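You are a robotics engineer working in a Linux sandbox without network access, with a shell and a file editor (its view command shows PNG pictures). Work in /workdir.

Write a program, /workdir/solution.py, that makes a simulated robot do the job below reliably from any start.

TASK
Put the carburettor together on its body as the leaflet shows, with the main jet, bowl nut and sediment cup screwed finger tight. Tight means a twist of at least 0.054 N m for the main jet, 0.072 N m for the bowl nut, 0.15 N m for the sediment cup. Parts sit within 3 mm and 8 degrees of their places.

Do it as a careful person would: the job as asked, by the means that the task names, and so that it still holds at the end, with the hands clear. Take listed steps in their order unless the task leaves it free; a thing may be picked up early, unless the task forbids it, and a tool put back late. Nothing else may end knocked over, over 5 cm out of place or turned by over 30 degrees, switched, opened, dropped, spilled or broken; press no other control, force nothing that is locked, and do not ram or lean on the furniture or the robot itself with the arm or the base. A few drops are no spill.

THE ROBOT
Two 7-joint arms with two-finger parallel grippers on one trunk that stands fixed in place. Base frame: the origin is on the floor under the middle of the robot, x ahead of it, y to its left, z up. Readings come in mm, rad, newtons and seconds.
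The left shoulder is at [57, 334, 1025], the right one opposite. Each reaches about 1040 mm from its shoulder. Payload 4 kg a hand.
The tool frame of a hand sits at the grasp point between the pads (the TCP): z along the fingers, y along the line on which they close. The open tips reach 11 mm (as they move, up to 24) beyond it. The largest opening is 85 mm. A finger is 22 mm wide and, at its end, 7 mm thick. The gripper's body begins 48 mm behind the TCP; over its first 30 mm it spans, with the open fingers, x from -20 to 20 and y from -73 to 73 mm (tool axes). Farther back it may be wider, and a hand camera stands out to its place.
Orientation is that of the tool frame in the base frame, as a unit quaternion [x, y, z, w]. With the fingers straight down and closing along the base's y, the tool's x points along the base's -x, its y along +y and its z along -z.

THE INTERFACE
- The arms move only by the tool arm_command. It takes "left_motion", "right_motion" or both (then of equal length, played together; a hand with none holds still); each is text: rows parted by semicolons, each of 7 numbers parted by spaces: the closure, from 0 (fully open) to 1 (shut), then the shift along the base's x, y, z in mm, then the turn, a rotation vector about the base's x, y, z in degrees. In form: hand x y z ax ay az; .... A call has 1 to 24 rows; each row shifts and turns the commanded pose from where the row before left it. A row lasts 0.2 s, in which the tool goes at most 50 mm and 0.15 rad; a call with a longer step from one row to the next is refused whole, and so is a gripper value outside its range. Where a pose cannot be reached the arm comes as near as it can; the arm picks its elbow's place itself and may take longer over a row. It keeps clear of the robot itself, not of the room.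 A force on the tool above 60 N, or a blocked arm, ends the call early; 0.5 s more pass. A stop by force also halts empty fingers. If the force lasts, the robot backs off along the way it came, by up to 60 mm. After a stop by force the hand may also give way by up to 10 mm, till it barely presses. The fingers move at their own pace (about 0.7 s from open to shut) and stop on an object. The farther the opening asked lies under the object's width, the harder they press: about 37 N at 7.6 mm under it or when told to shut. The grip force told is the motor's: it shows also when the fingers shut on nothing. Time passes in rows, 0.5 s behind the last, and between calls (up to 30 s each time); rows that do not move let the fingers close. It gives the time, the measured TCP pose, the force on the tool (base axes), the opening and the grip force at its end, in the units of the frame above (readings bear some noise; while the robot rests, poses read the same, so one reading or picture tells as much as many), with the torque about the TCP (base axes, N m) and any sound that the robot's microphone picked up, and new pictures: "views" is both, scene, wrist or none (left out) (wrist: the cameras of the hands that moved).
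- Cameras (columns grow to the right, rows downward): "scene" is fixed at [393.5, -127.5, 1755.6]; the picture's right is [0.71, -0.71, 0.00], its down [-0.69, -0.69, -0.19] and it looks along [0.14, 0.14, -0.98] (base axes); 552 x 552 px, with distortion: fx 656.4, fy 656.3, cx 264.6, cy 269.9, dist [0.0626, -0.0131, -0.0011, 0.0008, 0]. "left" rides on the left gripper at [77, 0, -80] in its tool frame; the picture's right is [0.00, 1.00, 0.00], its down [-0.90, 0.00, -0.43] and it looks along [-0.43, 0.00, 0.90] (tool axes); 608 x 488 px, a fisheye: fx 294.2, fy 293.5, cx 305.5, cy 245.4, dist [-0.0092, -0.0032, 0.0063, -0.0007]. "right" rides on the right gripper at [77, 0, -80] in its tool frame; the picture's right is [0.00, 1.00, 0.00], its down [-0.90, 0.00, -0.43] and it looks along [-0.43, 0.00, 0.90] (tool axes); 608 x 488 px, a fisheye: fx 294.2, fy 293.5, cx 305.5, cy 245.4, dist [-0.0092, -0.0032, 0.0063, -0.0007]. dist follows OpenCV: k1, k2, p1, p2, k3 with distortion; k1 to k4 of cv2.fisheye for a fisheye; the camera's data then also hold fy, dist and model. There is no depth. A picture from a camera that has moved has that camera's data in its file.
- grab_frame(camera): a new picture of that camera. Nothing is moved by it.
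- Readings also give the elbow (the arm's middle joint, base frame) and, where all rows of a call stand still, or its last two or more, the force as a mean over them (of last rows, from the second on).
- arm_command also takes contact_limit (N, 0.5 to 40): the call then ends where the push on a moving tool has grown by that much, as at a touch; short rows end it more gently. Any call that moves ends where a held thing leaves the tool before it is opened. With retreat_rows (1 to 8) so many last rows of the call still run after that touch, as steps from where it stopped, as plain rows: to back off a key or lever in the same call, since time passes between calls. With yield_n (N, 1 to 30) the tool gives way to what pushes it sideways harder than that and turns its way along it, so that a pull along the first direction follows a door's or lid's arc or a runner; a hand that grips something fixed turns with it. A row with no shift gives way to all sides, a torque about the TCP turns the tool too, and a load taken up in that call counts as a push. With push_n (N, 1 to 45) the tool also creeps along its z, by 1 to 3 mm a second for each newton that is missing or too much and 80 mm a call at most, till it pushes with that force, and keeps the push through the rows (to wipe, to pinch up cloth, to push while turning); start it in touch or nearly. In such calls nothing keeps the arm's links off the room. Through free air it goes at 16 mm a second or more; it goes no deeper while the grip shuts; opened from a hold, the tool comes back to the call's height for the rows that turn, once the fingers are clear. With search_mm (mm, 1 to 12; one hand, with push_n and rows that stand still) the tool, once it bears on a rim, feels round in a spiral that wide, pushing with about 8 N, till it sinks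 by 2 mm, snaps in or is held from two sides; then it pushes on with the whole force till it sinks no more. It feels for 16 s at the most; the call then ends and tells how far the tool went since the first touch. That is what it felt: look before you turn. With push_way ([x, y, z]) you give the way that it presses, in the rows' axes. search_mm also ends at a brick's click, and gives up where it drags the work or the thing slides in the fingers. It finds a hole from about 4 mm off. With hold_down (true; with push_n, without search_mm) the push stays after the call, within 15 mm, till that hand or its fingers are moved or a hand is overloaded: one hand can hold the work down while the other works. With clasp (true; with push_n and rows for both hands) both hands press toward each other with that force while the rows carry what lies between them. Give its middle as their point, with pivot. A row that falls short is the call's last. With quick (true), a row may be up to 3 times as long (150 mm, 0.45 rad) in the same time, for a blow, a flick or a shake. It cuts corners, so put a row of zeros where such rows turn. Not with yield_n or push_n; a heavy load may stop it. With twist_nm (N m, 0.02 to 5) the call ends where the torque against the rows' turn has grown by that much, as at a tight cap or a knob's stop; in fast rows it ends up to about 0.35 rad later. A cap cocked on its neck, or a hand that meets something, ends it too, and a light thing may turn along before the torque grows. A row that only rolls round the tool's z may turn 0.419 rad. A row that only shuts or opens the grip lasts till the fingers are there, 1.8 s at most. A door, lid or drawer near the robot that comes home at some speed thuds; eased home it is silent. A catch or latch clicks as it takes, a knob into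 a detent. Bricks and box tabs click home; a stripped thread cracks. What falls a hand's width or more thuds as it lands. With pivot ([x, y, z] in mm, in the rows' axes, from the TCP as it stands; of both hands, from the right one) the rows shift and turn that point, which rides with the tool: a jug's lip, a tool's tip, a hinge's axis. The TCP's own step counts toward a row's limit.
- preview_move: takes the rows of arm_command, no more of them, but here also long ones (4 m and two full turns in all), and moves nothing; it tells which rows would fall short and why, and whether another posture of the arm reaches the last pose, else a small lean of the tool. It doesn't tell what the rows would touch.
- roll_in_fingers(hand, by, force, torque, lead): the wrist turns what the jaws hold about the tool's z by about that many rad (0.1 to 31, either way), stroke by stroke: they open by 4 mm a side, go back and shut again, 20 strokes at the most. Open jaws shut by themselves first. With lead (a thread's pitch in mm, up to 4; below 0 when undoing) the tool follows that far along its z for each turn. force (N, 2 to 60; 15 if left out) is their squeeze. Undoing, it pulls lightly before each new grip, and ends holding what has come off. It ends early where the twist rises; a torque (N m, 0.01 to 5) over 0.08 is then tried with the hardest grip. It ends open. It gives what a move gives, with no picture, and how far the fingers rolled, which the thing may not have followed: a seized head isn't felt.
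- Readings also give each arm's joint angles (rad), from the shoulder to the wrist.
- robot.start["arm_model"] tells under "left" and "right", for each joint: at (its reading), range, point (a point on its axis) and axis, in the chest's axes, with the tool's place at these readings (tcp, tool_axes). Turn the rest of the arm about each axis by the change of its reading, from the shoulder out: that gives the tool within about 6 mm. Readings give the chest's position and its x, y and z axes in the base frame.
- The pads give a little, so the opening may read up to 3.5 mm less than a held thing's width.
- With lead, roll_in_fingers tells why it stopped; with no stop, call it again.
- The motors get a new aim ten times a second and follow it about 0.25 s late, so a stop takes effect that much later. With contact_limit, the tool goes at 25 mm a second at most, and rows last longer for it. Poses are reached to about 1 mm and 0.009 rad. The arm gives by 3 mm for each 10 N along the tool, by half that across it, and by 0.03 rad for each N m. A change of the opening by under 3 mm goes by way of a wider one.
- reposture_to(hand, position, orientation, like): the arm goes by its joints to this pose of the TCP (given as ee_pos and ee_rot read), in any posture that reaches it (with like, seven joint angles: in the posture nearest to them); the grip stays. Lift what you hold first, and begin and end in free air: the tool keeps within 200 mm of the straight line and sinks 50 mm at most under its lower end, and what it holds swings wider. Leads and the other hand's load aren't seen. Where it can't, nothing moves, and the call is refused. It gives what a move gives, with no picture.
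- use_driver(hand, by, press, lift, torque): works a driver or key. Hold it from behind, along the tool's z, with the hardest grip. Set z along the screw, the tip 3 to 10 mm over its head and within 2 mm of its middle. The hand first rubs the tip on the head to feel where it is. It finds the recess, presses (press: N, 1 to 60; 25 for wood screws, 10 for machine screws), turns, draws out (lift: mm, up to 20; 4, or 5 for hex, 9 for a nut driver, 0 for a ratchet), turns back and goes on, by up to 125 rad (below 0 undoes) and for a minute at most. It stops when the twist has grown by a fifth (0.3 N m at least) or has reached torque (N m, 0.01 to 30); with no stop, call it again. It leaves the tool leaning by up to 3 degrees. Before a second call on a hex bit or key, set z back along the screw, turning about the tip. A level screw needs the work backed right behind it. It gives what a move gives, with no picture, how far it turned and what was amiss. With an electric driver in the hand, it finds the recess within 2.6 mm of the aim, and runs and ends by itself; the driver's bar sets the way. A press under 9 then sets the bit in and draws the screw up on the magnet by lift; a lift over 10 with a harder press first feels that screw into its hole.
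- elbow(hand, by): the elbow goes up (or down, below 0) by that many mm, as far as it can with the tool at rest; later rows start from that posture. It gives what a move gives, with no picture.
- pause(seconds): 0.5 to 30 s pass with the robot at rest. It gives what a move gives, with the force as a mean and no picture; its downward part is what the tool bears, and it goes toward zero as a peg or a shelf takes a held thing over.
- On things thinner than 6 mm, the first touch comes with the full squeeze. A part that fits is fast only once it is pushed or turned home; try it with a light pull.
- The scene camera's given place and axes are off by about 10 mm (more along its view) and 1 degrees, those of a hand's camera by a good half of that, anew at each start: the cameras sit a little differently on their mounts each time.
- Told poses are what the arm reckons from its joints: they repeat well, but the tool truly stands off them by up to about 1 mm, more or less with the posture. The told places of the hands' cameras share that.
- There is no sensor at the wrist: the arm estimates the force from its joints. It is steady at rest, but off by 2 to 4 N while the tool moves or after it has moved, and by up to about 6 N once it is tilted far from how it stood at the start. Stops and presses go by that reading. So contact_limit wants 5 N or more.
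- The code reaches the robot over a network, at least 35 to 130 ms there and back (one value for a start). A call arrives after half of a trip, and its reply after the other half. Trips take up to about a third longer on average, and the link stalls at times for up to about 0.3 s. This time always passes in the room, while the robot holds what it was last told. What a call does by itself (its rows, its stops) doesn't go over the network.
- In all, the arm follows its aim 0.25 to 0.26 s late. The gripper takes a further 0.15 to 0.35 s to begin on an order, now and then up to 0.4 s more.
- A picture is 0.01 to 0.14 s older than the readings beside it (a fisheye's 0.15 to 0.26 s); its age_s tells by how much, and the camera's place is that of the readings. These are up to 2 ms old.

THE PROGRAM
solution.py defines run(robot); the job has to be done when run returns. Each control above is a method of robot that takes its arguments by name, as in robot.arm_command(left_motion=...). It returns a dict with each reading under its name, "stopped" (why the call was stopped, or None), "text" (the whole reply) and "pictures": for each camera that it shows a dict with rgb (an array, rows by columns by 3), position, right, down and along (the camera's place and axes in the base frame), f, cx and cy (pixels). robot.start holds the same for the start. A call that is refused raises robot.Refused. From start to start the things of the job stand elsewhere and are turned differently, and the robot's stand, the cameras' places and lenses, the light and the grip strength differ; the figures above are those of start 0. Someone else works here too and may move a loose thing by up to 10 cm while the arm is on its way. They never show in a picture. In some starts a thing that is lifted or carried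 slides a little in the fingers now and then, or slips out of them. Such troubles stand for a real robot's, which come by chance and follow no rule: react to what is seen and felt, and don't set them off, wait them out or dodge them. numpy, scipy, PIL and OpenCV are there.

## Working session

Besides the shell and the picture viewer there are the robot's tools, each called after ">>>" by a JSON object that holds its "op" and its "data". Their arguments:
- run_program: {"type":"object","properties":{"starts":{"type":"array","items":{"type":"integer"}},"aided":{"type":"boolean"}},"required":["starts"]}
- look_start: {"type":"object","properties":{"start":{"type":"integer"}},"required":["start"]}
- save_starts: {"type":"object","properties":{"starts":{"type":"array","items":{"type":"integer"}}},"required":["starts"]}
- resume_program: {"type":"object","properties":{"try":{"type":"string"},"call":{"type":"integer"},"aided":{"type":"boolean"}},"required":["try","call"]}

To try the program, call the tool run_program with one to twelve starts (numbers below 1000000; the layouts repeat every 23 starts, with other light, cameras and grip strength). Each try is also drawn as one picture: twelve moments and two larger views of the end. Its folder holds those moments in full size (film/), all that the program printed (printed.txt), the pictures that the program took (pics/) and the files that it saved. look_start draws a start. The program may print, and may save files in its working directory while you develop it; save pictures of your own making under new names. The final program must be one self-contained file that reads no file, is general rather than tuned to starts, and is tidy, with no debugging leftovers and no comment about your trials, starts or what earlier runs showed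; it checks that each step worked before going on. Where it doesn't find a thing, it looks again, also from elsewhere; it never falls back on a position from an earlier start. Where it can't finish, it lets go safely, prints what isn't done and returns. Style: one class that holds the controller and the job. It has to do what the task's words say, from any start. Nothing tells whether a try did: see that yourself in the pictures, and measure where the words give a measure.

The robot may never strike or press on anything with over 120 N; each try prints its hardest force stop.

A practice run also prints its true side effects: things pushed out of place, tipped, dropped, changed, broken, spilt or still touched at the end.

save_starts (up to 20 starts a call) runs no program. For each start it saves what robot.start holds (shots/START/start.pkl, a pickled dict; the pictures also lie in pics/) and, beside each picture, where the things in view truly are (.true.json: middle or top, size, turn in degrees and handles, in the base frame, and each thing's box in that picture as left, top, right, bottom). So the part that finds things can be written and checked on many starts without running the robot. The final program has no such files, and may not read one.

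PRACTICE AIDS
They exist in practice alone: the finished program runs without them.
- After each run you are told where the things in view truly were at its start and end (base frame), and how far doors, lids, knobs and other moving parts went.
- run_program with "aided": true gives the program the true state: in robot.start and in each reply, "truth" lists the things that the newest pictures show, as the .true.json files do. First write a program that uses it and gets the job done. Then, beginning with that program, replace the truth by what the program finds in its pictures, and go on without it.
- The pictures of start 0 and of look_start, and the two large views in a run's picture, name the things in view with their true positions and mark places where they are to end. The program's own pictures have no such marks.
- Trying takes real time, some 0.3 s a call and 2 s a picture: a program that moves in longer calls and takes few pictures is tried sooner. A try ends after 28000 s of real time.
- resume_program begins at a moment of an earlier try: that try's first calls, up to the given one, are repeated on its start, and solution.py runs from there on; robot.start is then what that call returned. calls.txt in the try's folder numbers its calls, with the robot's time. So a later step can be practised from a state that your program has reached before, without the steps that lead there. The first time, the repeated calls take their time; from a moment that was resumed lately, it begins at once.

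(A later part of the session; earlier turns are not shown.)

```bash
cd /workdir && cat src/f_*.py
```

```text
    # ---- finding things ----

    def picture(self):
        self.note(self.robot.pause(seconds=.5))
        picture = self.robot.grab_frame(camera='right')['pictures']['right']
        view = new_view(picture, self.tcp, self.axes, self.gap)
        if self.mount is None:
            self.mount = np.r_[(picture['position'] - self.tcp) @ view.told, 0, 0, 0]
        return mounted(view, self.mount)

    def look(self, target, *wish, **options):
        self.travel(*self.viewpoint(target, *wish, **options))
        return self.picture()

    def look_over(self, station, roll=0):
        return self.look(in_world(self.things['body'], [*station, 0]), roll, 10, 150)

    def spot_body(self, views):
        """The merit of the body's best fit to the views, and that fit."""
        attitudes = [turn(way * Z) for way in range(0, 360, 15)]
        return best_of([(0, None)] + [
            search([placed(BODY, point - axes @ [17, 0, 6], axes) for axes in attitudes], views, [], 50, 5)
            for point in spots(PLATE, views, self.table + 6, [], 4)])

    def fit_leaflet(self, starts, views, span, ways=(-4, -2, 0, 2, 4)):
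        starts = [resting(LEAFLET, start.origin, self.table, turn(way * Z) @ start.axes)
                  for start in starts for way in ways]
        self.things['leaflet'] = search(starts, views, [self.things['body']], span, 4)[1]

    def find_body(self):
        """Finds the body and the leaflet behind it from high above; returns the views that show them."""
        height = self.table + 320
        self.move(np.r_[self.tcp[:2], max(self.tcp[2], height)])
        for azimuth, lean in (5, 20), (-35, 20), (45, 20), (20, 35), (-20, 35), (0, 0):
            self.travel(*self.cartesian(330, azimuth, height, 0, lean))
            worth, body = self.spot_body([self.picture()])
            if worth > LIKELY:
                away = (body.origin - self.shoulder)[:2]
                self.travel(*self.cartesian(np.linalg.norm(away) - 250, bearing(away), height, 0, 25))
                views = [self.picture()]
                worth, body = self.spot_body(views)
            if worth > LIKELY:
                self.things = {'body': body}
                starts = [shifted(body, np.r_[x, 95, 0, 0, 0, 0], body.axes) for x in range(-180, 181, 60)]
                self.fit_leaflet(starts, views, 60, [0])
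                self.fit_leaflet([self.things['leaflet']], views, 15)
                return views
        raise Mishap('the body is not to be seen')

    def survey(self):
        """Learns where the camera sits on the hand, how high the body stands and where all things are."""
        overview = self.find_body()
        middle = in_world(self.things['body'], [17, 0, 55])
        views = [self.look(middle, roll, lean, 85, aside) for roll, lean, aside in (
            (0, 10, 0), (-75, 30, 45), (-150, -10, -20), (0, -20, -55), (75, 30, -45), (150, -10, 20))]
        body, mount = calibrate(self.things['body'], views, self.mount)
        if merit(body, [mounted(view, mount) for view in views])[0] < LIKELY:
            raise Mishap('the body does not look as it should')
        self.things['body'], self.mount = body, mount
        rise = self.touch([0, -5, 80])
        body.origin[2] += rise * (abs(rise) < 4)
        self.table = body.origin[2]
        self.fit_leaflet([self.things['leaflet']], [mounted(view, mount) for view in overview + views], 20)
        self.open_to(85)
        views += [self.look_over(station) for station in STATIONS]
        self.things['body'], self.mount = calibrate(body, views, mount, rise=0)
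        views = [mounted(view, self.mount) for view in views]
        self.fit_leaflet([self.things['leaflet']], views, 10)
        for bar in LIKELY, POSSIBLE:
            for name in SHAPES:
                if name not in self.things:
                    self.guess(name, views, bar)

    def touch(self, point):
        """Feels with the shut fingers how far a surface is over a point in the body's axes."""
        body = self.things['body']
        axes = hand_axes(bearing(body.axes[:, 1]), self.least_lean(np.add(point, [0, 9, 20])))
        tcp = in_world(body, point) - axes @ [-9, 0, fingertip(0)]
        self.open_to(0)
        self.reach(tcp + 20 * Z, axes)
        self.move(tcp + 8 * Z, axes)
        self.feel_to(tcp - 5 * Z, axes)
        self.note(self.robot.pause(seconds=.5))
        rise = self.tcp[2] - tcp[2]
        self.move(tcp + 25 * Z)
        return rise

    def levels(self, name, point, reach):
        """The heights of the table and of what else could bear a part near the point."""
        heights = [self.table]
        for other in self.others(name) if name in PARTS else ():
            faces = other.shape.faces
            faces = faces[(faces[:, 3:6] @ other.axes[2] > .95) & (faces[:, 6] != ANY)]
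            tops = in_world(other, faces[:, :3])
            near = np.linalg.norm(tops[:, :2] - point[:2], axis=1) < reach
            for height in np.unique(tops[near, 2].round(1)):
                if faces[near & (abs(tops[:, 2] - height) < .5), 7].sum() > 50:
                    heights.append(height)
        return heights

    def fit(self, name, point, views, span):
        """The merit of the best fit of a thing near the point, in any way it can rest, and that fit."""
        shape, others = SHAPES[name], self.others(name)
        views = sorted(views, key=lambda view: np.linalg.norm(view.eye - point)
                       + 500 * (not in_sight(view, point[None] + 10 * Z, others)[0]))[:3]
        fits = []
        holder = self.things.get(HOLDERS[name][0]) if name in HOLDERS else None
        if holder is not None and np.linalg.norm(in_thing(holder, point) - HOLDERS[name][1]) < span:
            home = in_world(holder, HOLDERS[name][1])
            fits.append(search([placed(shape, home, holder.axes @ turn(way * Z)) for way in (0, 90)], views, others, 4))
            if fits[0][0] > max(LIKELY, PARTS[name].sign):
                return fits[0]
        views = [cleared(view, others) for view in views]
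        levels = self.levels(name, point, min(shape.radius, 20) + span / 2)
        spacing = 10 if np.linalg.norm(views[0].eye - point) < 200 else 20
        props = self.obstacles(name)
        props = props[np.linalg.norm(props - point, axis=1) < shape.radius + span]
        for fall in 0, *FALLS.get(name, ()):
            leaning = 0 < fall < 60
            if fall % 180 and (best_of(fits)[0] > SURE or leaning and not len(props)):
                continue
            starts = [resting(shape, point, level, turn(way * Z) @ turn(fall * Y)) for level in levels
                      for way in range(0, 360 if fall % 180 else PERIODS.get(name, 1), spacing)]
            worth, thing = search(starts, views, others, span, 5)
            afloat = leaning and KDTree(props).query(in_world(thing, shape.points))[0].min() > 2.5
            unlikely = fall == 180 and name not in self.handled
            beyond = not between(TABLE, in_thing(self.things['body'], thing.origin))
            fits.append((worth - afloat - beyond - 2 * sunk(thing, others) - 4 * DOUBT * unlikely, thing))
        if name not in PARTS:
            starts = [shifted(fits[0][1], np.r_[0, 0, 0, (half + way) * Z]) for half in (0, 180) for way in range(-12, 13, 4)]
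            worth, thing = search(starts, views, others, 15, 5)
            fits.append((worth - 2 * sunk(thing, others), thing))
        return best_of(fits)

    def guesses(self, name, views, wrong=(), on_body=False):
        """Merits and fits of where the views may show a thing, the likeliest first, but for wrong places."""
        shape, others = SHAPES[name], self.others(name)
        plain = [cleared(view, others) for view in views]
        points = []
        home = name in HOLDERS and HOLDERS[name][0] in self.things
        if home:
            points.append(in_world(self.things[HOLDERS[name][0]], HOLDERS[name][1]))
        for height, sides, count in SEARCH_LEVELS[0 if on_body else -1:]:
            points += [point for point in spots(shape, plain, self.table + height, others, 20)
                       if between(sides, in_thing(self.things['body'], point))
                       and all(np.linalg.norm(point - other) > 12 for other in wrong)][:count]
        fits = []
        for point in points:
            fits.append(self.fit(name, point, views, max(12, .4 * shape.radius)))
            if fits[-1][0] > (LIKELY if home else SURE + .2 * (name not in PARTS)):
                return fits[-1:]
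        return [(worth, thing) for worth, thing in sorted(fits, key=lambda fit: -fit[0])
                if worth > POSSIBLE and all(np.linalg.norm(thing.origin - other) > 6 for other in wrong)]

    def guess(self, name, views, bar=LIKELY):
        """Notes a thing at the likeliest place that the views show, if its merit there is over the bar."""
        for worth, thing in self.guesses(name, views)[:1]:
            if worth > bar:
                self.things[name] = thing

    def look_closely(self, name, guess):
        """Looks at a guess from two sides; returns the merit of the part's best fit there, that fit and the views."""
        roll = self.polar(self.tcp, self.axes)[3]
        views = [self.look(guess.origin, side * np.copysign(40, roll), -5, 70, name=name) for side in (1, -1)]
        if name in HOLDERS:
            self.refit(HOLDERS[name][0], views)
        fits, others = [self.fit(name, guess.origin, views, 10)], self.others(name)
        for start in guess, fits[0][1]:
            askew = refine(start, views, others, [2, 2, 2, 6, 6, 6])
            fits.append((merit(askew, views, others)[0] - 4 * DOUBT - 2 * sunk(askew, others), askew))
        return *best_of(fits), views

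    def refit(self, name, views):
        """Brings a holder up to date, or looks for it anew if the views do not show it where it was."""
        thing = self.things.pop(name, None)
        worth, thing = (0, None) if thing is None else search([thing], views, self.others(), 4)
        if worth > SURE:
            self.things[name] = thing
        else:
            self.guess(name, views)
            if name not in self.things and thing is not None:
                self.things[name] = thing

    def sightings(self, name, last):
        """Searches for a part, from where it was last seen outward; yields what each close look shows.

        It yields None once it has looked at the whole table, and then looks at it from the side.
        """
        stations, views, wrong = MORE_STATIONS + STATIONS, [], []
        if last:
            near = in_thing(self.things['body'], last.origin)[:2]
            stations = [near] + sorted(stations, key=lambda station: np.linalg.norm(station - near))
            *sighting, views = self.look_closely(name, last)
            wrong.append(last.origin)
            yield sighting
        for roll in 0, 120:
            for station in stations:
                views = views[-2:] + [self.look_over(station, roll)]
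                if name in HOLDERS and HOLDERS[name][0] not in self.things:
                    self.guess(HOLDERS[name][0], views)
                for _, guess in self.guesses(name, views, wrong, on_body=True)[:2]:
                    *sighting, close = self.look_closely(name, guess)
                    views += close
                    wrong.append(guess.origin)
                    yield sighting
            yield None

    def locate(self, name):
        """Finds a part. A faint likeness far off, or where picks have failed, counts only if nothing is better."""
        self.open_to(max(self.gap, 60))
        last, sign, likenesses = self.things.pop(name, None), PARTS[name].sign, []
        for sighting in self.sightings(name, last):
            if sighting and sighting[0] > sign:
                worth, thing = sighting
                far = last is not None and np.linalg.norm((thing.origin - last.origin)[:2]) > 120
                failed = sum(np.linalg.norm(thing.origin - place) < 8 for place, _ in self.failures)
                likenesses.append((worth - .1 * far - .05 * max(0, failed - 1), thing))
            if likenesses and (sighting is None or best_of(likenesses)[0] > sign):
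                self.things[name] = best_of(likenesses)[1]
                return
        raise Lost('it is not to be found')
```

```bash
cd /workdir && cat src/g_*.py
```

```text
    # ---- taking and carrying parts ----

    def seat_pose(self, name, grip, height, body=None):
        """The pose of the hand that holds a part upright over its seat, with its middle at this height."""
        body, spec = body or self.things['body'], PARTS[name]
        heading, lean = heading_and_lean(grip.axes.T)
        axes = turn((bearing(body.axes[:, 1]) - (180 if spec.keyed else heading)) * Z)
        if name in HOLDERS:
            # A thin part may tilt a little if the arm needs that to reach.
            axes = turn(np.clip(self.seat_lean(name) - lean, 0, 6) * body.axes[:, 0]) @ axes
        return holding(grip, in_world(body, [*spec.seat[:2], height]), axes)

    def seat_lean(self, name):
        spec = PARTS[name]
        return self.least_lean([spec.seat[0], spec.seat[1] - spec.ahead, spec.entry + spec.tips + 12])

    def fits_seat(self, name, grip, most_lean):
        """Whether a part in this grip can go straight to its seat."""
        heading, lean = heading_and_lean(grip.axes.T)
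        return (abs(lean) < most_lean + .5 and (not PARTS[name].keyed or abs(wrap(heading - 180)) < 25)
                and self.reachable(*self.seat_pose(name, grip, PARTS[name].entry + 10)))

    def landing(self, grip, width):
        """The fewest quarter turns off upright in which a gripped part can be set down, and the hand's axes for it."""
        for quarters in 0, 1, -1, 2:
            axes = turn(90 * quarters * grip.axes[1]) @ grip.axes.T
            foot = resting(grip.shape, np.zeros(2), self.table, axes @ grip.axes)
            if self.over_table(*holding(grip, foot.origin, foot.axes), width) > -.5 - .08 * width:
                return abs(quarters), axes
        return 3, self.axes

    def grasps(self, name, thing):
        """Ways to take a part, the handiest first: a cost, the hand's heading and lean, and the hold."""
        spec = PARTS[name]
        level = not 15 < tilt(thing) < 165
        guide = self.things.get(HOLDERS[name][0], thing) if name in HOLDERS and name not in PERIODS else thing
        headings = bearing(guide.axes[:, 0] if level else thing.axes[:, 2]) + np.array(spec.ways if level else (0, 180))
        azimuth = bearing(thing.origin - self.shoulder)
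        lowest = min(0, thing.shape.points[:, 2].min() + .8)
        holds = [(0, spec.tips, spec.ahead, 0, True), (3 + 17 * (name in HOLDERS), max(spec.tips, lowest), spec.ahead, 0, True)]
        holds += [(8 + abs(ahead) + abs(raised), spec.tips + raised, ahead, deeper, False)
                  for raised in (-6, -3, 0, 3, 6) for ahead in (0, -4, 4, -8, 8)
                  for deeper in ((0,) if level else (0, 2, 4, 6)) if name not in HOLDERS]
        rolls = abs(wrap(headings - azimuth))
        return sorted((cost + awkward + (tilt(thing) < 15) * abs(lean), heading, lean, side, *hold)
                      for heading, awkward in zip(headings, rolls / 40 + (rolls - 150).clip(0) / 2)
                      for lean in LEANS for cost, *hold in holds for side in {spec.aside, -spec.aside})

    def choose_grasp(self, name, thing):
        """The cost of the best grip to take a part in, that grip, and whether it suits the seat."""
        spec = PARTS[name]
        most_lean = self.seat_lean(name) + spec.leeway
        waist = thing.shape.points[np.linalg.norm(thing.shape.points[:, :2], axis=1) > spec.width / 2 - 1.2, 2]
        waist = np.arange(waist.min(), waist.max(), .25)[:, None] * Z
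        points = self.obstacles(name)
        points = points[np.linalg.norm(points - thing.origin, axis=1) < 350]
        points = np.vstack([points[::5], points[np.linalg.norm(points - thing.origin, axis=1) < 45], np.zeros(3)])
        best = np.inf, None, None
        for cost, heading, lean, side, tips, ahead, deeper, usual in self.grasps(name, thing):
            if cost >= best[0]:
                break
            axes = hand_axes(heading, lean)
            tcp = in_world(thing, tips * Z) - axes @ [ahead, side, fingertip(spec.width) - deeper]
            lacking = .7 - self.over_table(tcp, axes, spec.width)
            if abs(lean) > 15 and lacking > 0:
                tcp += lacking / axes[2, 0] * axes[:, 0]
                cost += 100 * (name in HOLDERS)
            grip = grip_on(thing, tcp, axes)
            spine = in_world(grip, waist)
            within_pads = np.minimum(11 - abs(spine[:, 0]), fingertip(spec.width) - spine[:, 2])
            overlap = (within_pads > 0).sum() / 4
            if self.over_table(tcp, axes, spec.width) < .35 or overlap < min(3.5, len(waist) / 12):
                continue
            cost += 15 * sum(np.linalg.norm(turn_between(axes, failed)) < 8 for _, failed in self.failures)
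            direct = name == 'hinge pin' or usual and self.fits_seat(name, grip, most_lean)
            if not direct:
                quarters = self.landing(grip, spec.width)[0]
                cost += 40 + 2 * max(0, 6 - overlap) + 12 * max(0, 3 - within_pads.max())
                cost += 70 * quarters + abs(lean) * (quarters >= round(tilt(thing) / 90) > 0)
            poses = [(tcp - back * axes[:, 2], axes) for back in (0, 12, 25)] + [(tcp + 25 * Z, axes)]
            if cost < best[0] and all(self.reachable(*pose, MOST_ROLL) for pose in poses):
                room = min(self.room(*pose, gap, points) for pose, gap in
                           [(poses[0], spec.width), (poses[3], spec.width)] + [(pose, spec.width + PLAY) for pose in poses[:3]])
                cost += 5 * max(0, 4 - room)
                if room > .4 and cost < best[0]:
                    best = cost, grip, direct
        return best

    def pinch(self, name):
        self.open_to(PARTS[name].squeeze)

    def pick(self, name, grip):
        thing, spec, others = self.things[name], PARTS[name], self.others(name)
        tcp, axes = holding(grip, thing.origin, thing.axes)
        depths = in_world(grip, grip.shape.points)[:, 2] - fingertip(spec.width)
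        back = 8 - depths.min()
        self.reach(tcp - (back + 12) * axes[:, 2], axes)
        self.open_to(spec.width + PLAY)
        self.move(tcp - back * axes[:, 2], axes)
        views = [self.picture()]
        thing = refine(thing, views, others, [1, 1, 0, 0, 0, 2])
        if merit(thing, views, others)[0] < .6 * spec.sign:
            raise Mishap('it has been moved')
        tcp, axes = holding(grip, thing.origin, thing.axes)
        if self.feel_to(tcp, axes) > 2.5:
            raise Mishap('the fingers met something')
        if np.linalg.norm((tcp - self.tcp)[:2]) > .5:
            self.move(np.r_[tcp[:2], self.tcp[2]])
        if thing.origin[2] < self.table + 4 or name in HOLDERS and depths.min() > -3:
            # A thin part is only caught by fingertips that stand on what it lies on.
            self.feel_to(self.tcp - 5 * Z)
            thing.origin[2] += np.clip(self.tcp[2] - tcp[2] + .7, -1, 1)
            self.pinch(name)
        else:
            self.open_to(spec.squeeze)
        self.note(self.robot.pause(seconds=.5))
        if not spec.slipped < self.gap < spec.width + 3:
            raise Mishap('the fingers missed it')
        del self.things[name]
        self.held, self.grip, self.glimpses = name, grip_on(thing, self.tcp, self.axes), []
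        self.grip.origin[1] = grip.origin[1]
        spine = self.grip.axes[:, 2]
        self.grip.axes = turn(np.degrees(np.cross(spine, unit(spine * [1, 0, 1])))) @ self.grip.axes
        if name == 'hinge pin':
            self.grip.axes = hand_axes(180, self.seat_lean(name)).T
        self.first_grip = self.grip
        self.move(self.tcp + 6 * Z, pace=2)
        self.move(self.tcp + 19 * Z, pace=7)

    def see_grip(self):
        """Learns from one more picture how the part sits in the fingers; returns that picture."""
        spec, view = PARTS[self.held], self.picture()
        latest = [from_hand(view, self.others())]
        sag = spec.sag
        slack = np.array([.3, .1, 2, sag, sag, 1] if spec.aside else [.4 * sag, .1, .05, .1, sag, 3 * sag])
        if self.glimpses:
            fits = [refine(self.grip, latest, [], slack + [1, 0, 0, 0, 0, 0])]
            fits += [refine(shifted(self.grip, np.r_[0, 0, along, 0, pitch, 0]), latest, [], slack + [1, 0, 2, 0, 5, 0],
                            count=120) for along in range(-6, 13, 3) for pitch in (-15, 0, 15)]
            edges, colours = np.hstack([scores(fit, latest, count=200) for fit in fits])
            merits = (edges + colours) * (colours > colours[0] - .01)
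            crept = merits[0] > spec.sign and abs(fits[0].origin - self.grip.origin)[0] > 1.3
            if crept or merits.max() > max(spec.sign, merits[0] + .1):
                self.grip = fits[merits.argmax()]
                raise Mishap('it has slid in the fingers')
        self.glimpses += latest
        self.grip = refine(self.first_grip, self.glimpses, [], slack)
        return view

    def set_down(self):
        """Puts the held part on a free place in easy reach, as near to upright as the grip allows."""
        grip, attitude = self.grip, self.landing(self.grip, self.gap)[1]
        heading = heading_and_lean(attitude)[0]
        points, body = self.obstacles()[::5], self.things['body']
        options = []
        for point in in_world(body, grid(340, 100, 0, step=20.) + [17, -50, 0]):
            space = np.linalg.norm((points - point)[:, :2], axis=1).min() - grip.shape.radius
            cost = (max(0, 40 - space) * 3 + np.linalg.norm((point - self.tcp)[:2]) / 6
                    + 50 * sum(np.linalg.norm(point - place) < 30 for place, _ in self.failures)
                    + max(0, -90 - in_thing(body, point)[1]) / 3
                    + max(0, abs(np.linalg.norm((point - self.shoulder)[:2]) - 490) - 130))
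            options += [(cost + abs(abs(roll) - 90) / 3, point, roll) for roll in range(-150, 151, 30) if space > 15]
        for _, point, roll in sorted(options, key=lambda option: option[0]):
            axes = turn((bearing(point - self.shoulder) + roll - heading) * Z) @ attitude
            thing = resting(grip.shape, point, self.table, axes @ grip.axes)
            tcp = holding(grip, thing.origin, thing.axes)[0]
            if all(self.reachable(place, axes) and self.room(place, axes, self.gap + PLAY, points) > 10
                   for place in (tcp, tcp + 25 * Z, tcp - 30 * axes[:, 2])):
                break
        else:
            raise Mishap('there is no place to put it down')
        self.failures.append((point, axes))
        self.reach(tcp + 25 * Z, axes)
        if self.feel_to(tcp - 8 * Z, axes) > 16:
            raise Mishap('it met something over the table')
        self.failures.pop()
        self.release(PLAY)
        self.move(self.tcp - 30 * axes[:, 2], pace=6)

    def release(self, play):
        self.let_go()
        self.open_to(self.gap + play)

    def fetch(self, name):
        """Gets a part into a grip that suits its seat, putting it down in between if need be."""
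        for _ in range(TRIES):
            self.locate(name)
            ends = [self.things[name]]
            if PARTS[name].reversible and tilt(ends[0]) > 15:
                ends.append(shifted(ends[0], np.r_[0, 0, 0, 180 * X], ends[0].axes))
            (_, grip, direct), self.things[name] = min(((self.choose_grasp(name, end), end) for end in ends),
                                                       key=lambda option: option[0][0])
            self.failures.append((ends[0].origin, self.things[name].axes @ grip.axes.T if grip else np.eye(3)))
            if grip is None:
                raise Mishap('the hand cannot get at it')
            self.handled.add(name)
            self.pick(name, grip)
            self.failures.pop()
            self.see_grip()
            if direct:
                return
            self.set_down()
        raise Mishap('it will not stand')

    # ---- putting parts in ----

    def sway_down(self):
        """Works a lightly held ring over its boss, so that an edge that hangs on the top comes free."""
        start, forward = self.tcp, self.things['body'].axes[:, 1]
        for along, down in (0, 2.5), (-1.5, 2.5), (-1.5, 3.5), (1.5, 3.5), (1.5, 5), (0, 5):
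            self.move(start + along * forward - down * Z)

    def bed_down(self):
        """Centres the bowl seal between the fingers and presses it onto the flange, from two sides."""
        body = self.things['body']

        def at(height, gap):
            return in_world(body, (height + fingertip(gap)) * Z)

        for way in 0, 90:
            axes = hand_axes(bearing(body.axes[:, 1]) + way, 0)
            self.open_to(74)
            self.reach(at(110, 74), axes)
            self.move(at(72, 74), axes, pace=10)
            self.feel_to(at(60.7, 60), axes)
            self.open_to(59.5)
            self.open_to(64)
            self.move(at(72, 64), axes, pace=6)
            self.open_to(55.5)
            self.steer(at(69, 55.5), axes, fingertip(55.5) * Z, .4)
            print('= tamp %.1f'%(self.feel_to(at(59, 55.5), axes)+59))
            self.move(at(110, 55.5), axes, pace=10)

    def insert(self, name):
        """Lowers the held part into its seat as far as the fingers can take it."""
        spec, body = PARTS[name], self.things['body']
        self.reach(*self.seat_pose(name, self.grip, spec.entry + HOVER))
        for attempt, offset in enumerate(FEELS @ body.axes.T):
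            for height in (8, 1.2) if attempt == 0 else (1.2,):
                view = self.see_grip()
                covers = self.others('body') + [carried(self.grip, self.tcp, self.axes)]
                body = refine(body, [view], covers, [1, 1, 0, 0, 0, 0], count=900)
                tcp, axes = self.seat_pose(name, self.grip, spec.entry + height, body)
                if self.feel_to(tcp + offset, axes) > 2.5:
                    raise Mishap('it met something over its seat')
            foot = in_world(self.grip, self.grip.shape.points[:, 2].min() * Z)
            self.steer(tcp + offset, axes, foot * [not spec.aside, not spec.aside, 1], spec.within)
            if name == 'cup seal':
                self.sway_down()
            if spec.floor:
                depth = self.over_table(self.tcp, self.axes, self.gap) - spec.floor
                short = self.feel_to(self.tcp - depth * Z) if depth > .7 else 0
            else:
                self.feel_to(self.tcp - (spec.entry + 3.2 - spec.rest) * Z)
                short = carried(self.grip, self.tcp, self.axes).origin[2] - self.table - spec.rest
            if short < spec.give:
                return
            self.move(np.r_[self.tcp[:2], tcp[2] + 1], pace=4)
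        raise Mishap('it does not go in')

    def roll(self, name, depth):
        """Rolls a part so far down its thread, keeping the fingers on it; returns whether the twist stopped that."""
        spec = PARTS[name]
        tips = self.tcp + fingertip(spec.width) * self.axes[:, 2]
        for turns in np.arange(2, 1.2 * depth / spec.pitch + 3, 2):
            self.note(self.robot.roll_in_fingers(hand='right', by=4 * np.pi, force=15, torque=1.7 * spec.twist,
                                                 lead=spec.pitch))
            self.closure = float(np.clip(1 - self.gap / 85, 0, 1))
            reason = self.state['text'].split('fingers rolled')[-1].partition('stopped:')[2]
            stood = 'twist' in reason or 'too hard' in reason
            down = depth if stood else min(depth, turns * spec.pitch)
            self.move(tips - down * Z - fingertip(spec.width) * self.axes[:, 2])
            if stood:
                return True
        return False

    def tighten(self, name):
        """Turns a part on with the hardest grip until the fingers slip; returns whether it stood against them."""
        spec = PARTS[name]
        for stroke in range(TRIES):
            self.spin(np.degrees(self.state['right_joint angles'][6]) - 40, pace=20)
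            self.open_to(0)
            self.note(self.robot.pause(seconds=.5))
            gaps = [self.gap]
            if self.gap < spec.slipped:
                self.open_to(spec.width + PLAY)
                break
            stood = self.spin(23, twist_nm=spec.twist + .03)
            # The corners of a hexagon that stays put force the fingers apart.
            while len(gaps) < 5 and self.gap < min(gaps) + .7:
                gaps.append(self.gap)
                self.spin(14)
            slipped = self.gap >= min(gaps) + .7
            self.open_to(spec.width + PLAY)
            if slipped or stood and stroke:
                return True
        return False

    def screw(self, name):
        """Screws the held part down until it is tight, and feels whether it is all the way down."""
        spec = PARTS[name]
        self.let_go()
        tcp, axes = self.tcp, self.axes
        depth = proud = spec.rest - spec.seat[2]
        for _ in range(TRIES):
            stood = self.roll(name, max(proud, 0))
            tight = self.tighten(name) or stood
            self.move(self.tcp + 25 * Z, pace=7)
            proud = self.touch(np.add(spec.seat, [3, -2, SHAPES[name].points[:, 2].max()]))
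            self.things[name].origin[2] = self.table + spec.seat[2] + proud
            if not -2 < proud < depth - 1:
                raise Mishap('its thread did not catch')
            if tight and proud < 1.5:
                return
            self.open_to(spec.width + PLAY)
            self.reach(tcp + 25 * Z, axes)
            self.feel_to(tcp - (depth - proud) * Z, axes)
        raise Mishap('it does not get tight')

    def tube_shows(self):
        """Whether the tube's brass end shows at the bottom of the post's bore."""
        body = self.things['body']
        for roll in 0, 140, 70:
            view = self.look(in_world(body, 80 * Z), roll, 30, 70)
            pixels = project(view, in_world(body, grid(1, 1, 0, step=.5) + 74 * Z))
            red, blue, green = np.exp(sample(view.colours, pixels[None])[0].T)
            if (green * ((red + 1) / 2 - blue)).mean() > PARTS['emulsion tube'].proof:
                return True
        return False

    def shows(self, name, seat):
        """Whether pictures show a part in its seat; if it is stuck above that, it is noted so."""
        others, views = self.others(name), [self.look(seat.origin, -70, 10, 70, name=name)]
        for roll in 70, 0:
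            views.append(self.look(seat.origin, roll, 10, 70, name=name))
            fits = [refine(shifted(seat, np.r_[rise * Z, 0, 0, 0]), views, others, slack) for rise, slack in (
                (0, [.5, .5, .3, 1, 1, 2]), (5, [1, 1, 2, 5, 5, 5]), (10, [1, 1, 2, 5, 5, 5]))]
            worth = merit(fits[0], views, others)[0]
            stuck = best_of([(merit(fit, views, others)[0], fit) for fit in fits[1:]])
            self.report(name, worth, stuck, seat, views)
            if worth > max(PARTS[name].proof, stuck[0] - .15):
                return True
        if stuck[0] > max(LIKELY, worth):
            self.things[name] = stuck[1]
        return False

    def seated(self, name):
        """Looks whether a part is in its seat, and notes it there if so."""
        body = self.things['body']
        seat = placed(SHAPES[name], in_world(body, PARTS[name].seat), body.axes @ turn(-90 * Z))
        there = self.tube_shows() if name == 'emulsion tube' else self.shows(name, seat)
        if there:
            self.things[name] = seat
        return there

    def assemble(self, name):
        """Puts one part in and makes sure of it."""
        spec, last = PARTS[name], self.things.get(name)
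        if last and not spec.pitch and np.linalg.norm((in_thing(self.things['body'], last.origin) - spec.seat)[:2]) < 15:
            if self.seated(name):
                return
        self.fetch(name)
        self.insert(name)
        if spec.pitch:
            self.screw(name)
            self.things[name] = placed(SHAPES[name], in_world(self.things['body'], spec.seat))
            return
        self.release(4 if spec.floor else 8)
        self.move(self.tcp + 35 * Z, pace=7)
        if name == 'bowl seal':
            del self.things[name]
            self.bed_down()
        if not self.seated(name):
            raise Mishap('it is not in its seat')

    def recover(self):
        """After a mishap: puts down what the hand holds, and gets it clear."""
        for _ in range(TRIES):
            try:
                if self.held is None:
                    self.open_to(self.gap + 4)
                    self.move(self.tcp - 30 * self.axes[:, 2], pace=7)
                else:
                    self.move(self.tcp + 25 * Z * (self.tcp[2] < self.table + 150), pace=7)
                    self.set_down()
                return
            except (Mishap, self.robot.Refused) as mishap:
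                print(f'While making room: {mishap}')
        if self.held:
            self.move(np.r_[self.tcp[:2], self.table], pace=2, contact_limit=6)
            self.release(PLAY)

    def persist(self, what, deed, *arguments):
        """Whether a deed succeeds within a few tries."""
        self.failures = []
        for _ in range(2 * TRIES):
            try:
                deed(*arguments)
                return True
            except (Mishap, self.robot.Refused) as mishap:
                print(f'{what}: {mishap}')
                self.recover()
            except Lost as loss:
                print(f'{what}: {loss}')
                break
        return False

    def run(self):
        self.park_left_hand()
        left = list(PARTS)
        if self.persist('survey', self.survey):
            while left and self.persist(left[0], self.assemble, left[0]):
                left.pop(0)
        self.move(self.tcp + 80 * Z)
        print('Not put in: ' + ', '.join(left) if left else 'The carburettor is together.')


def run(robot):
    Assembly(robot).run()
```

```bash
cd /workdir && cat dev/harness.py dev/x1.py dev/sum.sh dev/lg.sh dev/plan.py
```

```text
MAXM=6
import sys, pickle, time, traceback, re
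np.set_printoptions(precision=2, suppress=True, linewidth=200)
def snap(t): return (t.origin.copy(), t.axes.copy())
class Proxy:
    def __init__(s, robot, job): s.r=robot; s.job=job; s.start=robot.start; s.Refused=robot.Refused; s.n=0
    def __getattr__(s, name):
        def call(**kw):
            j=s.job
            if j.meta and 'things' not in j.meta[-1]: j.flush()
            r=getattr(s.r,name)(**kw); s.n+=1
            for t in r.get('truth') or []: j.T[t['name']]=t
            if name!='grab_frame':
                rows=kw.get('right_motion','').count(';')+1; tx=r['text']
                extra=' | '.join(l for l in tx.split('\n') if not l.startswith(('left_','right_','right joints','chest','time_s','stopped: None')) and l.strip())
                R=Rotation.from_quat(r['right_ee_rot']).as_matrix()
                print('   #%d %.0f'%(s.n,r['time_s']),name[:5],rows,'cl' if 'contact_limit' in kw else '',np.array(r['right_ee_pos']),np.round(heading_and_lean(R),1),'F',np.array(r['right_wrist_force']),'Tz',r['right_ft_torque'][2],'g',r['right_finger_gap'],r['right_finger_force'],extra[:170])
            else:
                p=dict(r['pictures']['right']); p.pop('rgb'); j.meta.append(dict(p,n=s.n,P=j.tcp,R=j.axes,gap=j.gap,stack='/'.join(f.name for f in traceback.extract_stack()[-7:-3] if f.name not in('w','<listcomp>')),part=j.part,truth=dict(j.T)))
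            return r
        return call
class Dev(Assembly):
    def flush(s):
        s.meta[-1].update(things={k:snap(t) for k,t in s.things.items()},held=s.held,grip=s.grip and snap(s.grip),mount=s.mount); pickle.dump(s.meta,open('meta.pkl','wb'))
    def vs(s,name,t):
        T=s.T.get(name)
        return '%s at %s tilt %.0f'%(name,t.origin,tilt(t))+(' | err %s true tilt %s'%((t.origin-T['centre']).round(1),T['tilt']) if T else '')
    def report(s,name,worth,stuck,seat,views):
        print('SEAT %s %.2f stuck %.2f'%(name,worth,stuck[0]),stuck[1] and (stuck[1].origin-seat.origin,round(tilt(stuck[1]))),'| true',name in s.T and (in_thing(s.things['body'],np.array(s.T[name]['centre'],float))-PARTS[name].seat,s.T[name]['tilt']))
    def feel_to(s,*a,**k):
        r=Assembly.feel_to(s,*a,**k)
        if s.held and s.state['stopped'] and s.tcp[2]>s.table+70:
            z=carried(s.grip,s.tcp,s.axes).origin[2]-s.table; print('= bears',s.held,'%.1f'%z,'short %.1f'%(z-PARTS[s.held].rest if PARTS[s.held].rest else r))
        return r
    def checkpoint(s,name):
        pickle.dump(dict(n=s.robot.n,name=name,things={k:snap(t) for k,t in s.things.items()},v={k:v for k,v in vars(s).items() if k not in('things','robot','views','meta','grip','first_grip','held','glimpses','park_left_hand','find_body','survey')}),open('ck_%s.pkl'%name.replace(' ','_'),'wb'))
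        print('CHECKPOINT',name,s.robot.n,'cpu %.0f real %.0f'%(time.process_time(),time.time()-s.t0))
    def persist(s,name,*a):
        if s.skip and name!=s.skip: return True
        s.skip=None
        s.part=name; s.checkpoint(name)
        if s.stop==name: raise SystemExit
        return Assembly.persist(s,name,*a)
    def recover(s):
        s.mishaps=getattr(s,'mishaps',0)+1
        if s.mishaps>MAXM: raise SystemExit
        print('> recover'); Assembly.recover(s)
def trace(name,show):
    f=getattr(Assembly,name,None)
    if not f: return
    def w(s,*a,**k):
        print('>',name,*[x for x in a if isinstance(x,str)]) if show is None else 0
        try: r=f(s,*a,**k)
        except Mishap:
            if name=='see_grip' and s.held: print('= SLID',s.grip.origin,np.round(s.grip.axes[:,2]*57.3,1)[:2],s.vs(s.held,carried(s.grip,s.tcp,s.axes)))
            raise
        if show: print('=',name,show(s,a,r))
        return r
    setattr(Dev,name,w)
for n in 'locate','pick','set_down','insert','screw','seated','look_over': trace(n,None)
trace('fit',lambda s,a,r:'%.2f '%r[0]+s.vs(a[0],r[1]))
trace('touch',lambda s,a,r:'%s %.2f'%(a[0],r))
trace('roll',lambda s,a,r:'%s %s'%(a,r))
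trace('tighten',lambda s,a,r:'%s %s'%(a[0],r))
trace('spot_body',lambda s,a,r:'%.2f %s'%(r[0],r[1] and r[1].origin))
trace('fit_leaflet',lambda s,a,r:'%s true %s'%(in_world(s.things['leaflet'],[0,96,133]),s.T.get('carburettor leaflet',{}).get('centre')))
trace('tube_shows',lambda s,a,r:'%s'%r)
trace('survey',lambda s,a,r:'%s %s table %.2f missing %s'%(s.things['body'].origin,s.mount,s.table,[n for n in SHAPES if n not in s.things]))
trace('choose_grasp',lambda s,a,r:'%s cost %.0f direct %s %s'%(a[0],r[0],r[2],r[1] and (r[1].origin,np.round(heading_and_lean(r[1].axes.T)))))
trace('see_grip',lambda s,a,r:'%s %s merit %.2f '%(s.grip.origin,np.round(s.grip.axes[:,2]*57.3,1)[:2],merit(s.grip,s.glimpses[-1:])[0])+s.vs(s.held,carried(s.grip,s.tcp,s.axes)))
def run(robot):
    out=sys.stdout; sys.stdout=open('log.txt','w',buffering=1)
    s=Dev.__new__(Dev); s.meta=[]; s.T={}; s.part=None; s.skip=None
    try:
        if RESUME and robot.start['time_s']>1:
            c=pickle.load(open(RESUME,'rb')); vars(s).update(c['v']); s.robot=Proxy(robot,s); s.robot.n=c['n']; s.held=s.grip=None; s.views=[]
            sh={**SHAPES,'body':BODY,'leaflet':LEAFLET}; s.things={k:placed(sh[k],*v) for k,v in c['things'].items()}
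            s.skip=c['name']; s.park_left_hand=lambda:None
        else: s.__init__(Proxy(robot,s))
        s.stop=STOP; s.t0=time.time(); print('BEGIN',time.strftime('%H:%M:%S')); s.run()
    except SystemExit: pass
    except Exception: traceback.print_exc(file=sys.stdout); print('CRASH',traceback.format_exc()[-300:],file=out)
    if s.meta and 'things' not in s.meta[-1]: s.flush()
    print('END cpu %.0f real %.0f'%(time.process_time(),time.time()-s.t0))

MAXM=99
def pinch(s,name):
    s.move(s.tcp-3*Z,pace=2); s.open_to(PARTS[name].squeeze)
Dev.pinch=pinch
def trial(s,name,lean,pre,side=0,sq=None):
    sp=PARTS[name]; s.failures=[]; s.locate(name); th=s.things[name]; pts=s.obstacles(name)[::3]; az=bearing(th.origin-s.shoulder); best=[]
    for h in range(-120,121,15):
        R=hand_axes(az+h,lean); P=np.r_[th.origin[:2],s.table]-R@[-11*np.sign(lean),0,fingertip(sp.width)]
        if s.reachable(P,R) and s.reachable(P+25*Z,R): best.append((min(15,s.room(P,R,sp.width+12,pts))-abs(h)/100,(P,R)))
    room,(P,R)=best_of(best)
    s.reach(P+25*Z,R); s.open_to(sp.width+8); s.move(P+6*Z,R); s.steer(P+4*Z,R,fingertip(16)*Z,.4); s.feel_to(P-5*Z,R); z0=s.tcp[2]-P[2]
    if pre: s.move(s.tcp-pre*Z,pace=2)
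    s.open_to(sp.squeeze if sq is None else sq); s.note(s.robot.pause(seconds=.5)); g=s.gap; z1=s.tcp[2]-P[2]; f=s.state['right_finger_force']
    s.move(s.tcp+(6+pre)*Z,pace=2); s.move(s.tcp+15*Z,pace=7); s.picture(); T=s.T[name]
    print('RESULT',name,'lean',lean,'pre',pre,'sq',sq,'room %.0f touch %.1f closed %.1f'%(room,z0,z1),'gap',g,f,'->',s.gap,s.state['right_finger_force'],'true z',T['centre'][2],'tilt',T['tilt'])
    s.feel_to(P-3*Z); s.open_to(sp.width+11); s.move(s.tcp+30*Z)
def xrun(s):
    s.park_left_hand(); s.persist('survey',s.survey)
    for name in ['fibre washer','cup seal']:
        s.part=name
        s.persist(name,s.fetch,name); s.set_down()
        for a in ([(15,0),(30,0),(30,3),(45,0),(45,3),(60,0),(60,3),(45,0,0,13)] if name=='fibre washer' else [(0,0),(0,3),(30,0),(45,3),(60,0)]):
            try: trial(s,name,*a)
            except (Mishap,ValueError) as m:
                print('RESULT',name,a,m); s.recover()
Dev.run=xrun
#!/bin/bash
# short digest of runs
for r in "$@"; do echo "== $r $(head -1 $r/log.txt) $(tail -1 $r/log.txt)"; awk '/= survey/,0' $r/log.txt | awk '
/^CHECKPOINT/ {sub(/CHECKPOINT /,""); sub(/ cpu.*/,""); printf "\n%s:", $0; next}
/^= survey/ {sub(/.*table/,"table"); printf "%s", $0; next}
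/^= fit/ {f=$3; next}
/^= choose_grasp/ {match($0,/cost [a-z0-9]+ direct [A-Za-z]+/); s=substr($0,RSTART+5,RLENGTH-5); sub(/ direct True/,"",s); sub(/ direct False/,"R",s); printf " [%s c%s]", f, s; next}
/^= see_grip/ {match($0,/merit -?[0-9.]+/); printf " g%s", substr($0,RSTART+6,RLENGTH-6); next}
/^= bears/ {printf " short%s", $NF; next}
/^SEAT/ {match($0,/-?[0-9.]+ stuck -?[0-9.]+/); s=substr($0,RSTART,RLENGTH); sub(/ stuck /,"/",s); printf " S%s", s; next}
/^= roll/ {printf " roll:%s", $NF; next}
/^= tube_shows/ {printf " S%s", $NF; next}
/^= tighten/ {printf " T:%s", $NF; next}
/^= touch/ {printf " h%s", $NF; next}
/^> look_over/ {printf " o"; next}
/^   #.*(heard|stopped in row.*(60|blocked|left the))/ {match($0,/(heard|stopped).*/); printf " <%s %s>", $1, substr($0,RSTART,60); next}
/^(   #|>|END|= )/ {next}
{printf " !!%s!!", $0}'; echo; done
#!/bin/bash
# lg.sh run from to : compact log between call numbers
awk -v a=$2 -v b=$3 '/^   #/{n=substr($1,2)+0} n>=a&&n<=b' /workdir/runs/$1/log.txt | grep -v "pause 1\|^> look_over\|^> locate" | sed -E 's/ +/ /g; s/\[ /[/g; s/ \]/]/g; s/arm_c //; s/ Tz -?[0-9.]+//; s/stopped in row ([0-9]+) \(right hand\): (.{0,28}).*/STOP\1 \2/; s/emulsion //g; s/float needle/needle/g' | { if [ -n "$4" ]; then grep -v "^ #[0-9]* [0-9]* [0-9]* \[.*[0-9] *$"; else cat; fi; } | cut -c1-150
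from lib import *
class Fake:
    def __init__(s,k): s.start=pickle.load(open(f'/workdir/shots/{k}/start.pkl','rb'))
ODD={(0,'fuel strainer'):(90,90),(17,'fuel strainer'):(90,90),(9,'float needle'):(90,87),(21,'float needle'):(90,90),(9,'emulsion tube'):(39,52),(11,'emulsion tube'):(90,90),(15,'main jet'):(107,260),(16,'bowl nut'):(90,78)}
def setup(k):
    s=Assembly(Fake(k)); T=starttruth(k); s.things={'body':rough(k)}
    for n,t in T.items():
        if n=='carburettor leaflet': s.things['leaflet']=truthing(t)
        elif n in SHAPES:
            s.things[n]=truthing(t)
            if (k,n) in ODD: f,a=ODD[k,n]; s.things[n].axes=turn((t['yaw']+a)*Z)@turn(f*Y)
            if n in FALLS and (k,n) not in ODD or (k,n) in ODD and ODD[k,n][0]==90: s.things[n]=resting(SHAPES[n],t['centre'],t['foot_top_z'][0] if (k,n) not in ODD else 740,s.things[n].axes)
    for n,(h,p) in HOLDERS.items():
        if h in s.things: s.things[n]=placed(SHAPES[n],in_world(s.things[h],p),s.things[h].axes@turn(90*Z*(n=='hinge pin')))
    return s
if __name__=='__main__':
  for k in range(int(sys.argv[1]),23,2):
    s=setup(k); o=[]; t0=time.time()
    for n in PARTS:
        if n not in s.things: o.append('?'); continue
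        try:
            t=s.things[n]; ends=[t]+[shifted(t,np.r_[0,0,0,180*X],t.axes)]*int(PARTS[n].reversible and tilt(t)>15); (c,g,d),t=min(((s.choose_grasp(n,e),e) for e in ends),key=lambda o:o[0][0])
            if g is None: raise Mishap
            P,R=holding(g,t.origin,t.axes); pl=s.polar(P,R)
            o.append('%s%.0f/%.0f'%('' if d else 'RLUX'[s.landing(g,PARTS[n].width)[0]],pl[4],pl[3]))
        except Mishap: o.append('FAIL')
        s.things.pop(n)
    print('%2d'%k,' '.join('%9s'%x for x in o),'%.0fs'%(time.time()-t0))
```

```bash
cd /workdir && cat dev/drops.txt; cat dev/t5.py dev/slid.py; cat dev/lib.py; ls runs | tail -12
```

```text
[0.6 0. ]
exact 29 miss [0.06 0.03 0.57] [0.8  0.92 0.23]
293 at [485.7, -404.7, 848.3] psi -0.2 lean 1.2 F [0.8, -0.5, 0.2] T [0.13, 0.18, -0.07] gap 0.0 0.2 
298 up [486.4, -404.8, 884.3] psi 59.9 lean 0.3 F [0.5, 0.4, -1.2] T [-0.15, 0.03, -0.02] gap 14.0 0.1 
   TRUE float needle [351.0, -424.0, 743.0] -57.0 90 [740.0, 746.0]
[-0.6  0. ]
exact 29 miss [-0.13 -0.17  0.29] [-0.11 -0.11  0.34]
293 at [485.0, -405.5, 848.2] psi -0.3 lean 0.6 F [-0.1, -0.4, 0.0] T [0.17, -0.02, -0.11] gap 0.0 0.1 
298 up [485.4, -405.2, 884.1] psi 59.9 lean 0.1 F [-0.4, 1.0, -1.8] T [-0.15, -0.07, -0.09] gap 14.0 0.0 
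   TRUE float needle [351.0, -424.0, 743.0] -57.0 90 [740.0, 746.0]
[ 0.  -0.8]
exact 17 miss [-0.09 -0.01 -0.25] [0.11 0.69 0.23]
283 at [485.0, -406.0, 847.5] psi -0.2 lean 0.7 F [0.6, -0.1, -1.3] T [0.03, 0.04, -0.09] gap 0.0 0.1 
289 up [485.9, -406.5, 884.2] psi 59.9 lean 0.2 F [-1.0, -1.0, -2.3] T [0.11, -0.19, -0.17] gap 14.0 0.1 
   TRUE float needle [351.0, -424.0, 743.0] -57.0 90 [740.0, 746.0]
# replay in-hand fits
from lib import *
from plan import Fake
for run in sys.argv[1:]:
    k=int(run.split('start')[1])%23; s=Assembly(Fake(k)); print('\n==',run,end=''); last=-9; lasth=None
    for v in meta(run,lambda p:p.get('held')):
        h=v.p['held']; s.things=v.things; s.picture=lambda:v
        if h!=lasth or v.n>last+12:
            s.held=h; s.grip=placed(SHAPES[h],*v.p['grip']); s.glimpses=[]; print('\n%-13s'%h,end='')
            if tilt(carried(s.grip,v.p['P'],v.p['R']))<10 and h not in HOLDERS: s.grip.axes=v.p['R'].T@turn(bearing((v.p['R']@s.grip.axes)[:,0])*Z)
            s.first_grip=s.grip
        last,lasth=v.n,h
        try: s.see_grip()
        except Mishap: print(' SLID',end=''); s.glimpses=[]; s.first_grip=s.grip
        t=v.p['truth'][h]; g=(np.array(t['centre'])-v.p['P'])@v.p['R']
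        print(' | %4.1f %4.1f %4.1f t%.0f/%d m%.2f'%(*(s.grip.origin-g),tilt(carried(s.grip,v.p['P'],v.p['R'])),t['tilt'],merit(s.grip,[from_hand(v,s.others())])[0]),end='')
# true pose of held parts in the hand, per glimpse
from lib import *
for run in sys.argv[1:]:
    M=pickle.load(open(f'/workdir/runs/{run}/meta.pkl','rb')); last=None; print('\n==',run,end='')
    for p in M:
        h=p.get('held')
        if h and h in p['truth']:
            t=p['truth'][h]; g=(np.array(t['centre'])-p['P'])@p['R']; e=g-p['grip'][0]
            if h!=last: print('\n%-13s'%h,end='')
            print(' | %d %4.1f %4.1f %4.1f t%d'%(p['n'],*g,t['tilt']),end='')
        last=h
import pickle,json,sys,time,glob,os
from sheet import sheet,draw
import base
exec(compile(''.join(open(f).read() for f in sorted(glob.glob('/workdir/src/[a-g]_*.py'))),'/tmp/all.py','exec'))
open('/tmp/all.py','w').write(''.join(open(f).read() for f in sorted(glob.glob('/workdir/src/[a-g]_*.py'))))
np.set_printoptions(precision=2,suppress=True,linewidth=170)
YAW45=(0,1,2,3,5,10,12,13,14,17,22)
def rough(k):
    B=json.load(open('/workdir/dev/bodies.json')); B['0']=[692,26]; B['8']=[406,-571]; B['19']=[456,-172]
    Rb=turn((-45 if k in YAW45 else -90)*Z); return placed(BODY,np.r_[B[str(k)][:2],740]-Rb@[17.5,1.3,0],Rb)
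def load(run,sel=lambda p:True):
    S=[p for p in pickle.load(open(f'/workdir/runs/{run}/shots.pkl','rb')) if sel(p)]; V=[]
    for p in S:
        v=new_view(p,p['P'],p['R'],p['gap']); v.rgb=p['rgb']; v.tag=p['tag']; v.truth=p.get('truth'); V.append(v)
    return V,np.r_[(S[0]['position']-S[0]['P'])@V[0].told,0,0,0]
def overlay(v,things,centre,half,n=400,others=(),count=400):
    c=project(v,np.array(centre,float)); r=half*294/np.linalg.norm(v.eye-centre); k=n/(2*r)
    im=cv2.warpAffine(v.rgb,np.float32([[k,0,(r-c[0])*k],[0,k,(r-c[1])*k]]),(n,n),flags=cv2.INTER_CUBIC)
    for t in things:
        e=shown(t,v,others,count)[0]
        if len(e): draw(im,(project(v,in_world(t,e[:,:3]))-c+r)*k,(255,0,255))
    return im
def calib(run):
    f=f'/workdir/runs/{run}/cal.pkl'; k=int(run.split('start')[1])%23
    if not os.path.exists(f):
        V,m=load(run,lambda p:p['tag'] in('body','survey')); b,m=calibrate(rough(k),V[:6],m); b,m=calibrate(b,V,m)
        pickle.dump((b.origin,b.axes,m),open(f,'wb'))
    o,a,m=pickle.load(open(f,'rb')); return placed(BODY,o,a),m
def get(run,sel=lambda p:True):
    b,m=calib(run); return [mounted(v,m) for v in load(run,sel)[0]],b
def tru(v,name=None):
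    for t in v.truth or []:
        if t['name']==(name or v.tag): return t
RUNS=[os.path.basename(r) for r in sorted(glob.glob('/workdir/runs/02[789]_*'))]
def truthing(t):
    n=t['name']; c=np.array(t['centre'],float); R=turn(t['yaw']*Z)
    if n=='float': R=turn((t['yaw']-90)*Z)
    if n=='hinge pin': R=R@turn(90*Z)
    if n=='carburettor leaflet': return placed(LEAFLET,np.r_[c[:2],740]-R@[0,96,0],R)
    if 'board' in n or 'rest' in n: c[2]=740
    return placed(SHAPES[n],c,R)
def alltruth(V):
    T={}
    for v in V:
        for t in v.truth or []: T.setdefault(t['name'],t)
    return T
def starttruth(k):
    T={}
    for c in ['scene','left','right']:
        for t in json.load(open(f'/workdir/shots/{k%23}/pics/000_{c}.true.json'))['things']: T[t['name']]=t
    return T
RUNS=[r for r in RUNS if r<'029']
SH={**SHAPES,'body':BODY,'leaflet':LEAFLET}
def meta(run,sel=lambda p:True,mount=None):
    M=pickle.load(open(f'/workdir/runs/{run}/meta.pkl','rb')); V=[]
    F=sorted(glob.glob(f'/workdir/runs/{run}/pics/*_right.png'),key=lambda f:int(os.path.basename(f).split('_')[0]))[-len(M):]
    for p,f in zip(M,F):
        if not sel(p): continue
        p['rgb']=cv2.imread(f)[:,:,::-1].copy()
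        v=mounted(new_view(p,p['P'],p['R'],p['gap']),M[-1]['mount'] if mount is None else mount); v.rgb=p['rgb']; v.p=p; v.n=p['n']
        v.things={k:placed(SH[k],*t) for k,t in p.get('things',{}).items()}; V.append(v)
    return V
def whole(v,things,count=600):
    im=v.rgb.copy()
    for t in things:
        e=shown(t,v,things,count)[0]
        for u in project(v,in_world(t,e[:,:3])).round().astype(int): im[u[1],u[0]]=(255,0,255)
    return im
034_start11
034_start12
034_start14
034_start17
034_start19
034_start3
034_start5
034_start6
035_start17
035_start5
036_start12
036_start3
```

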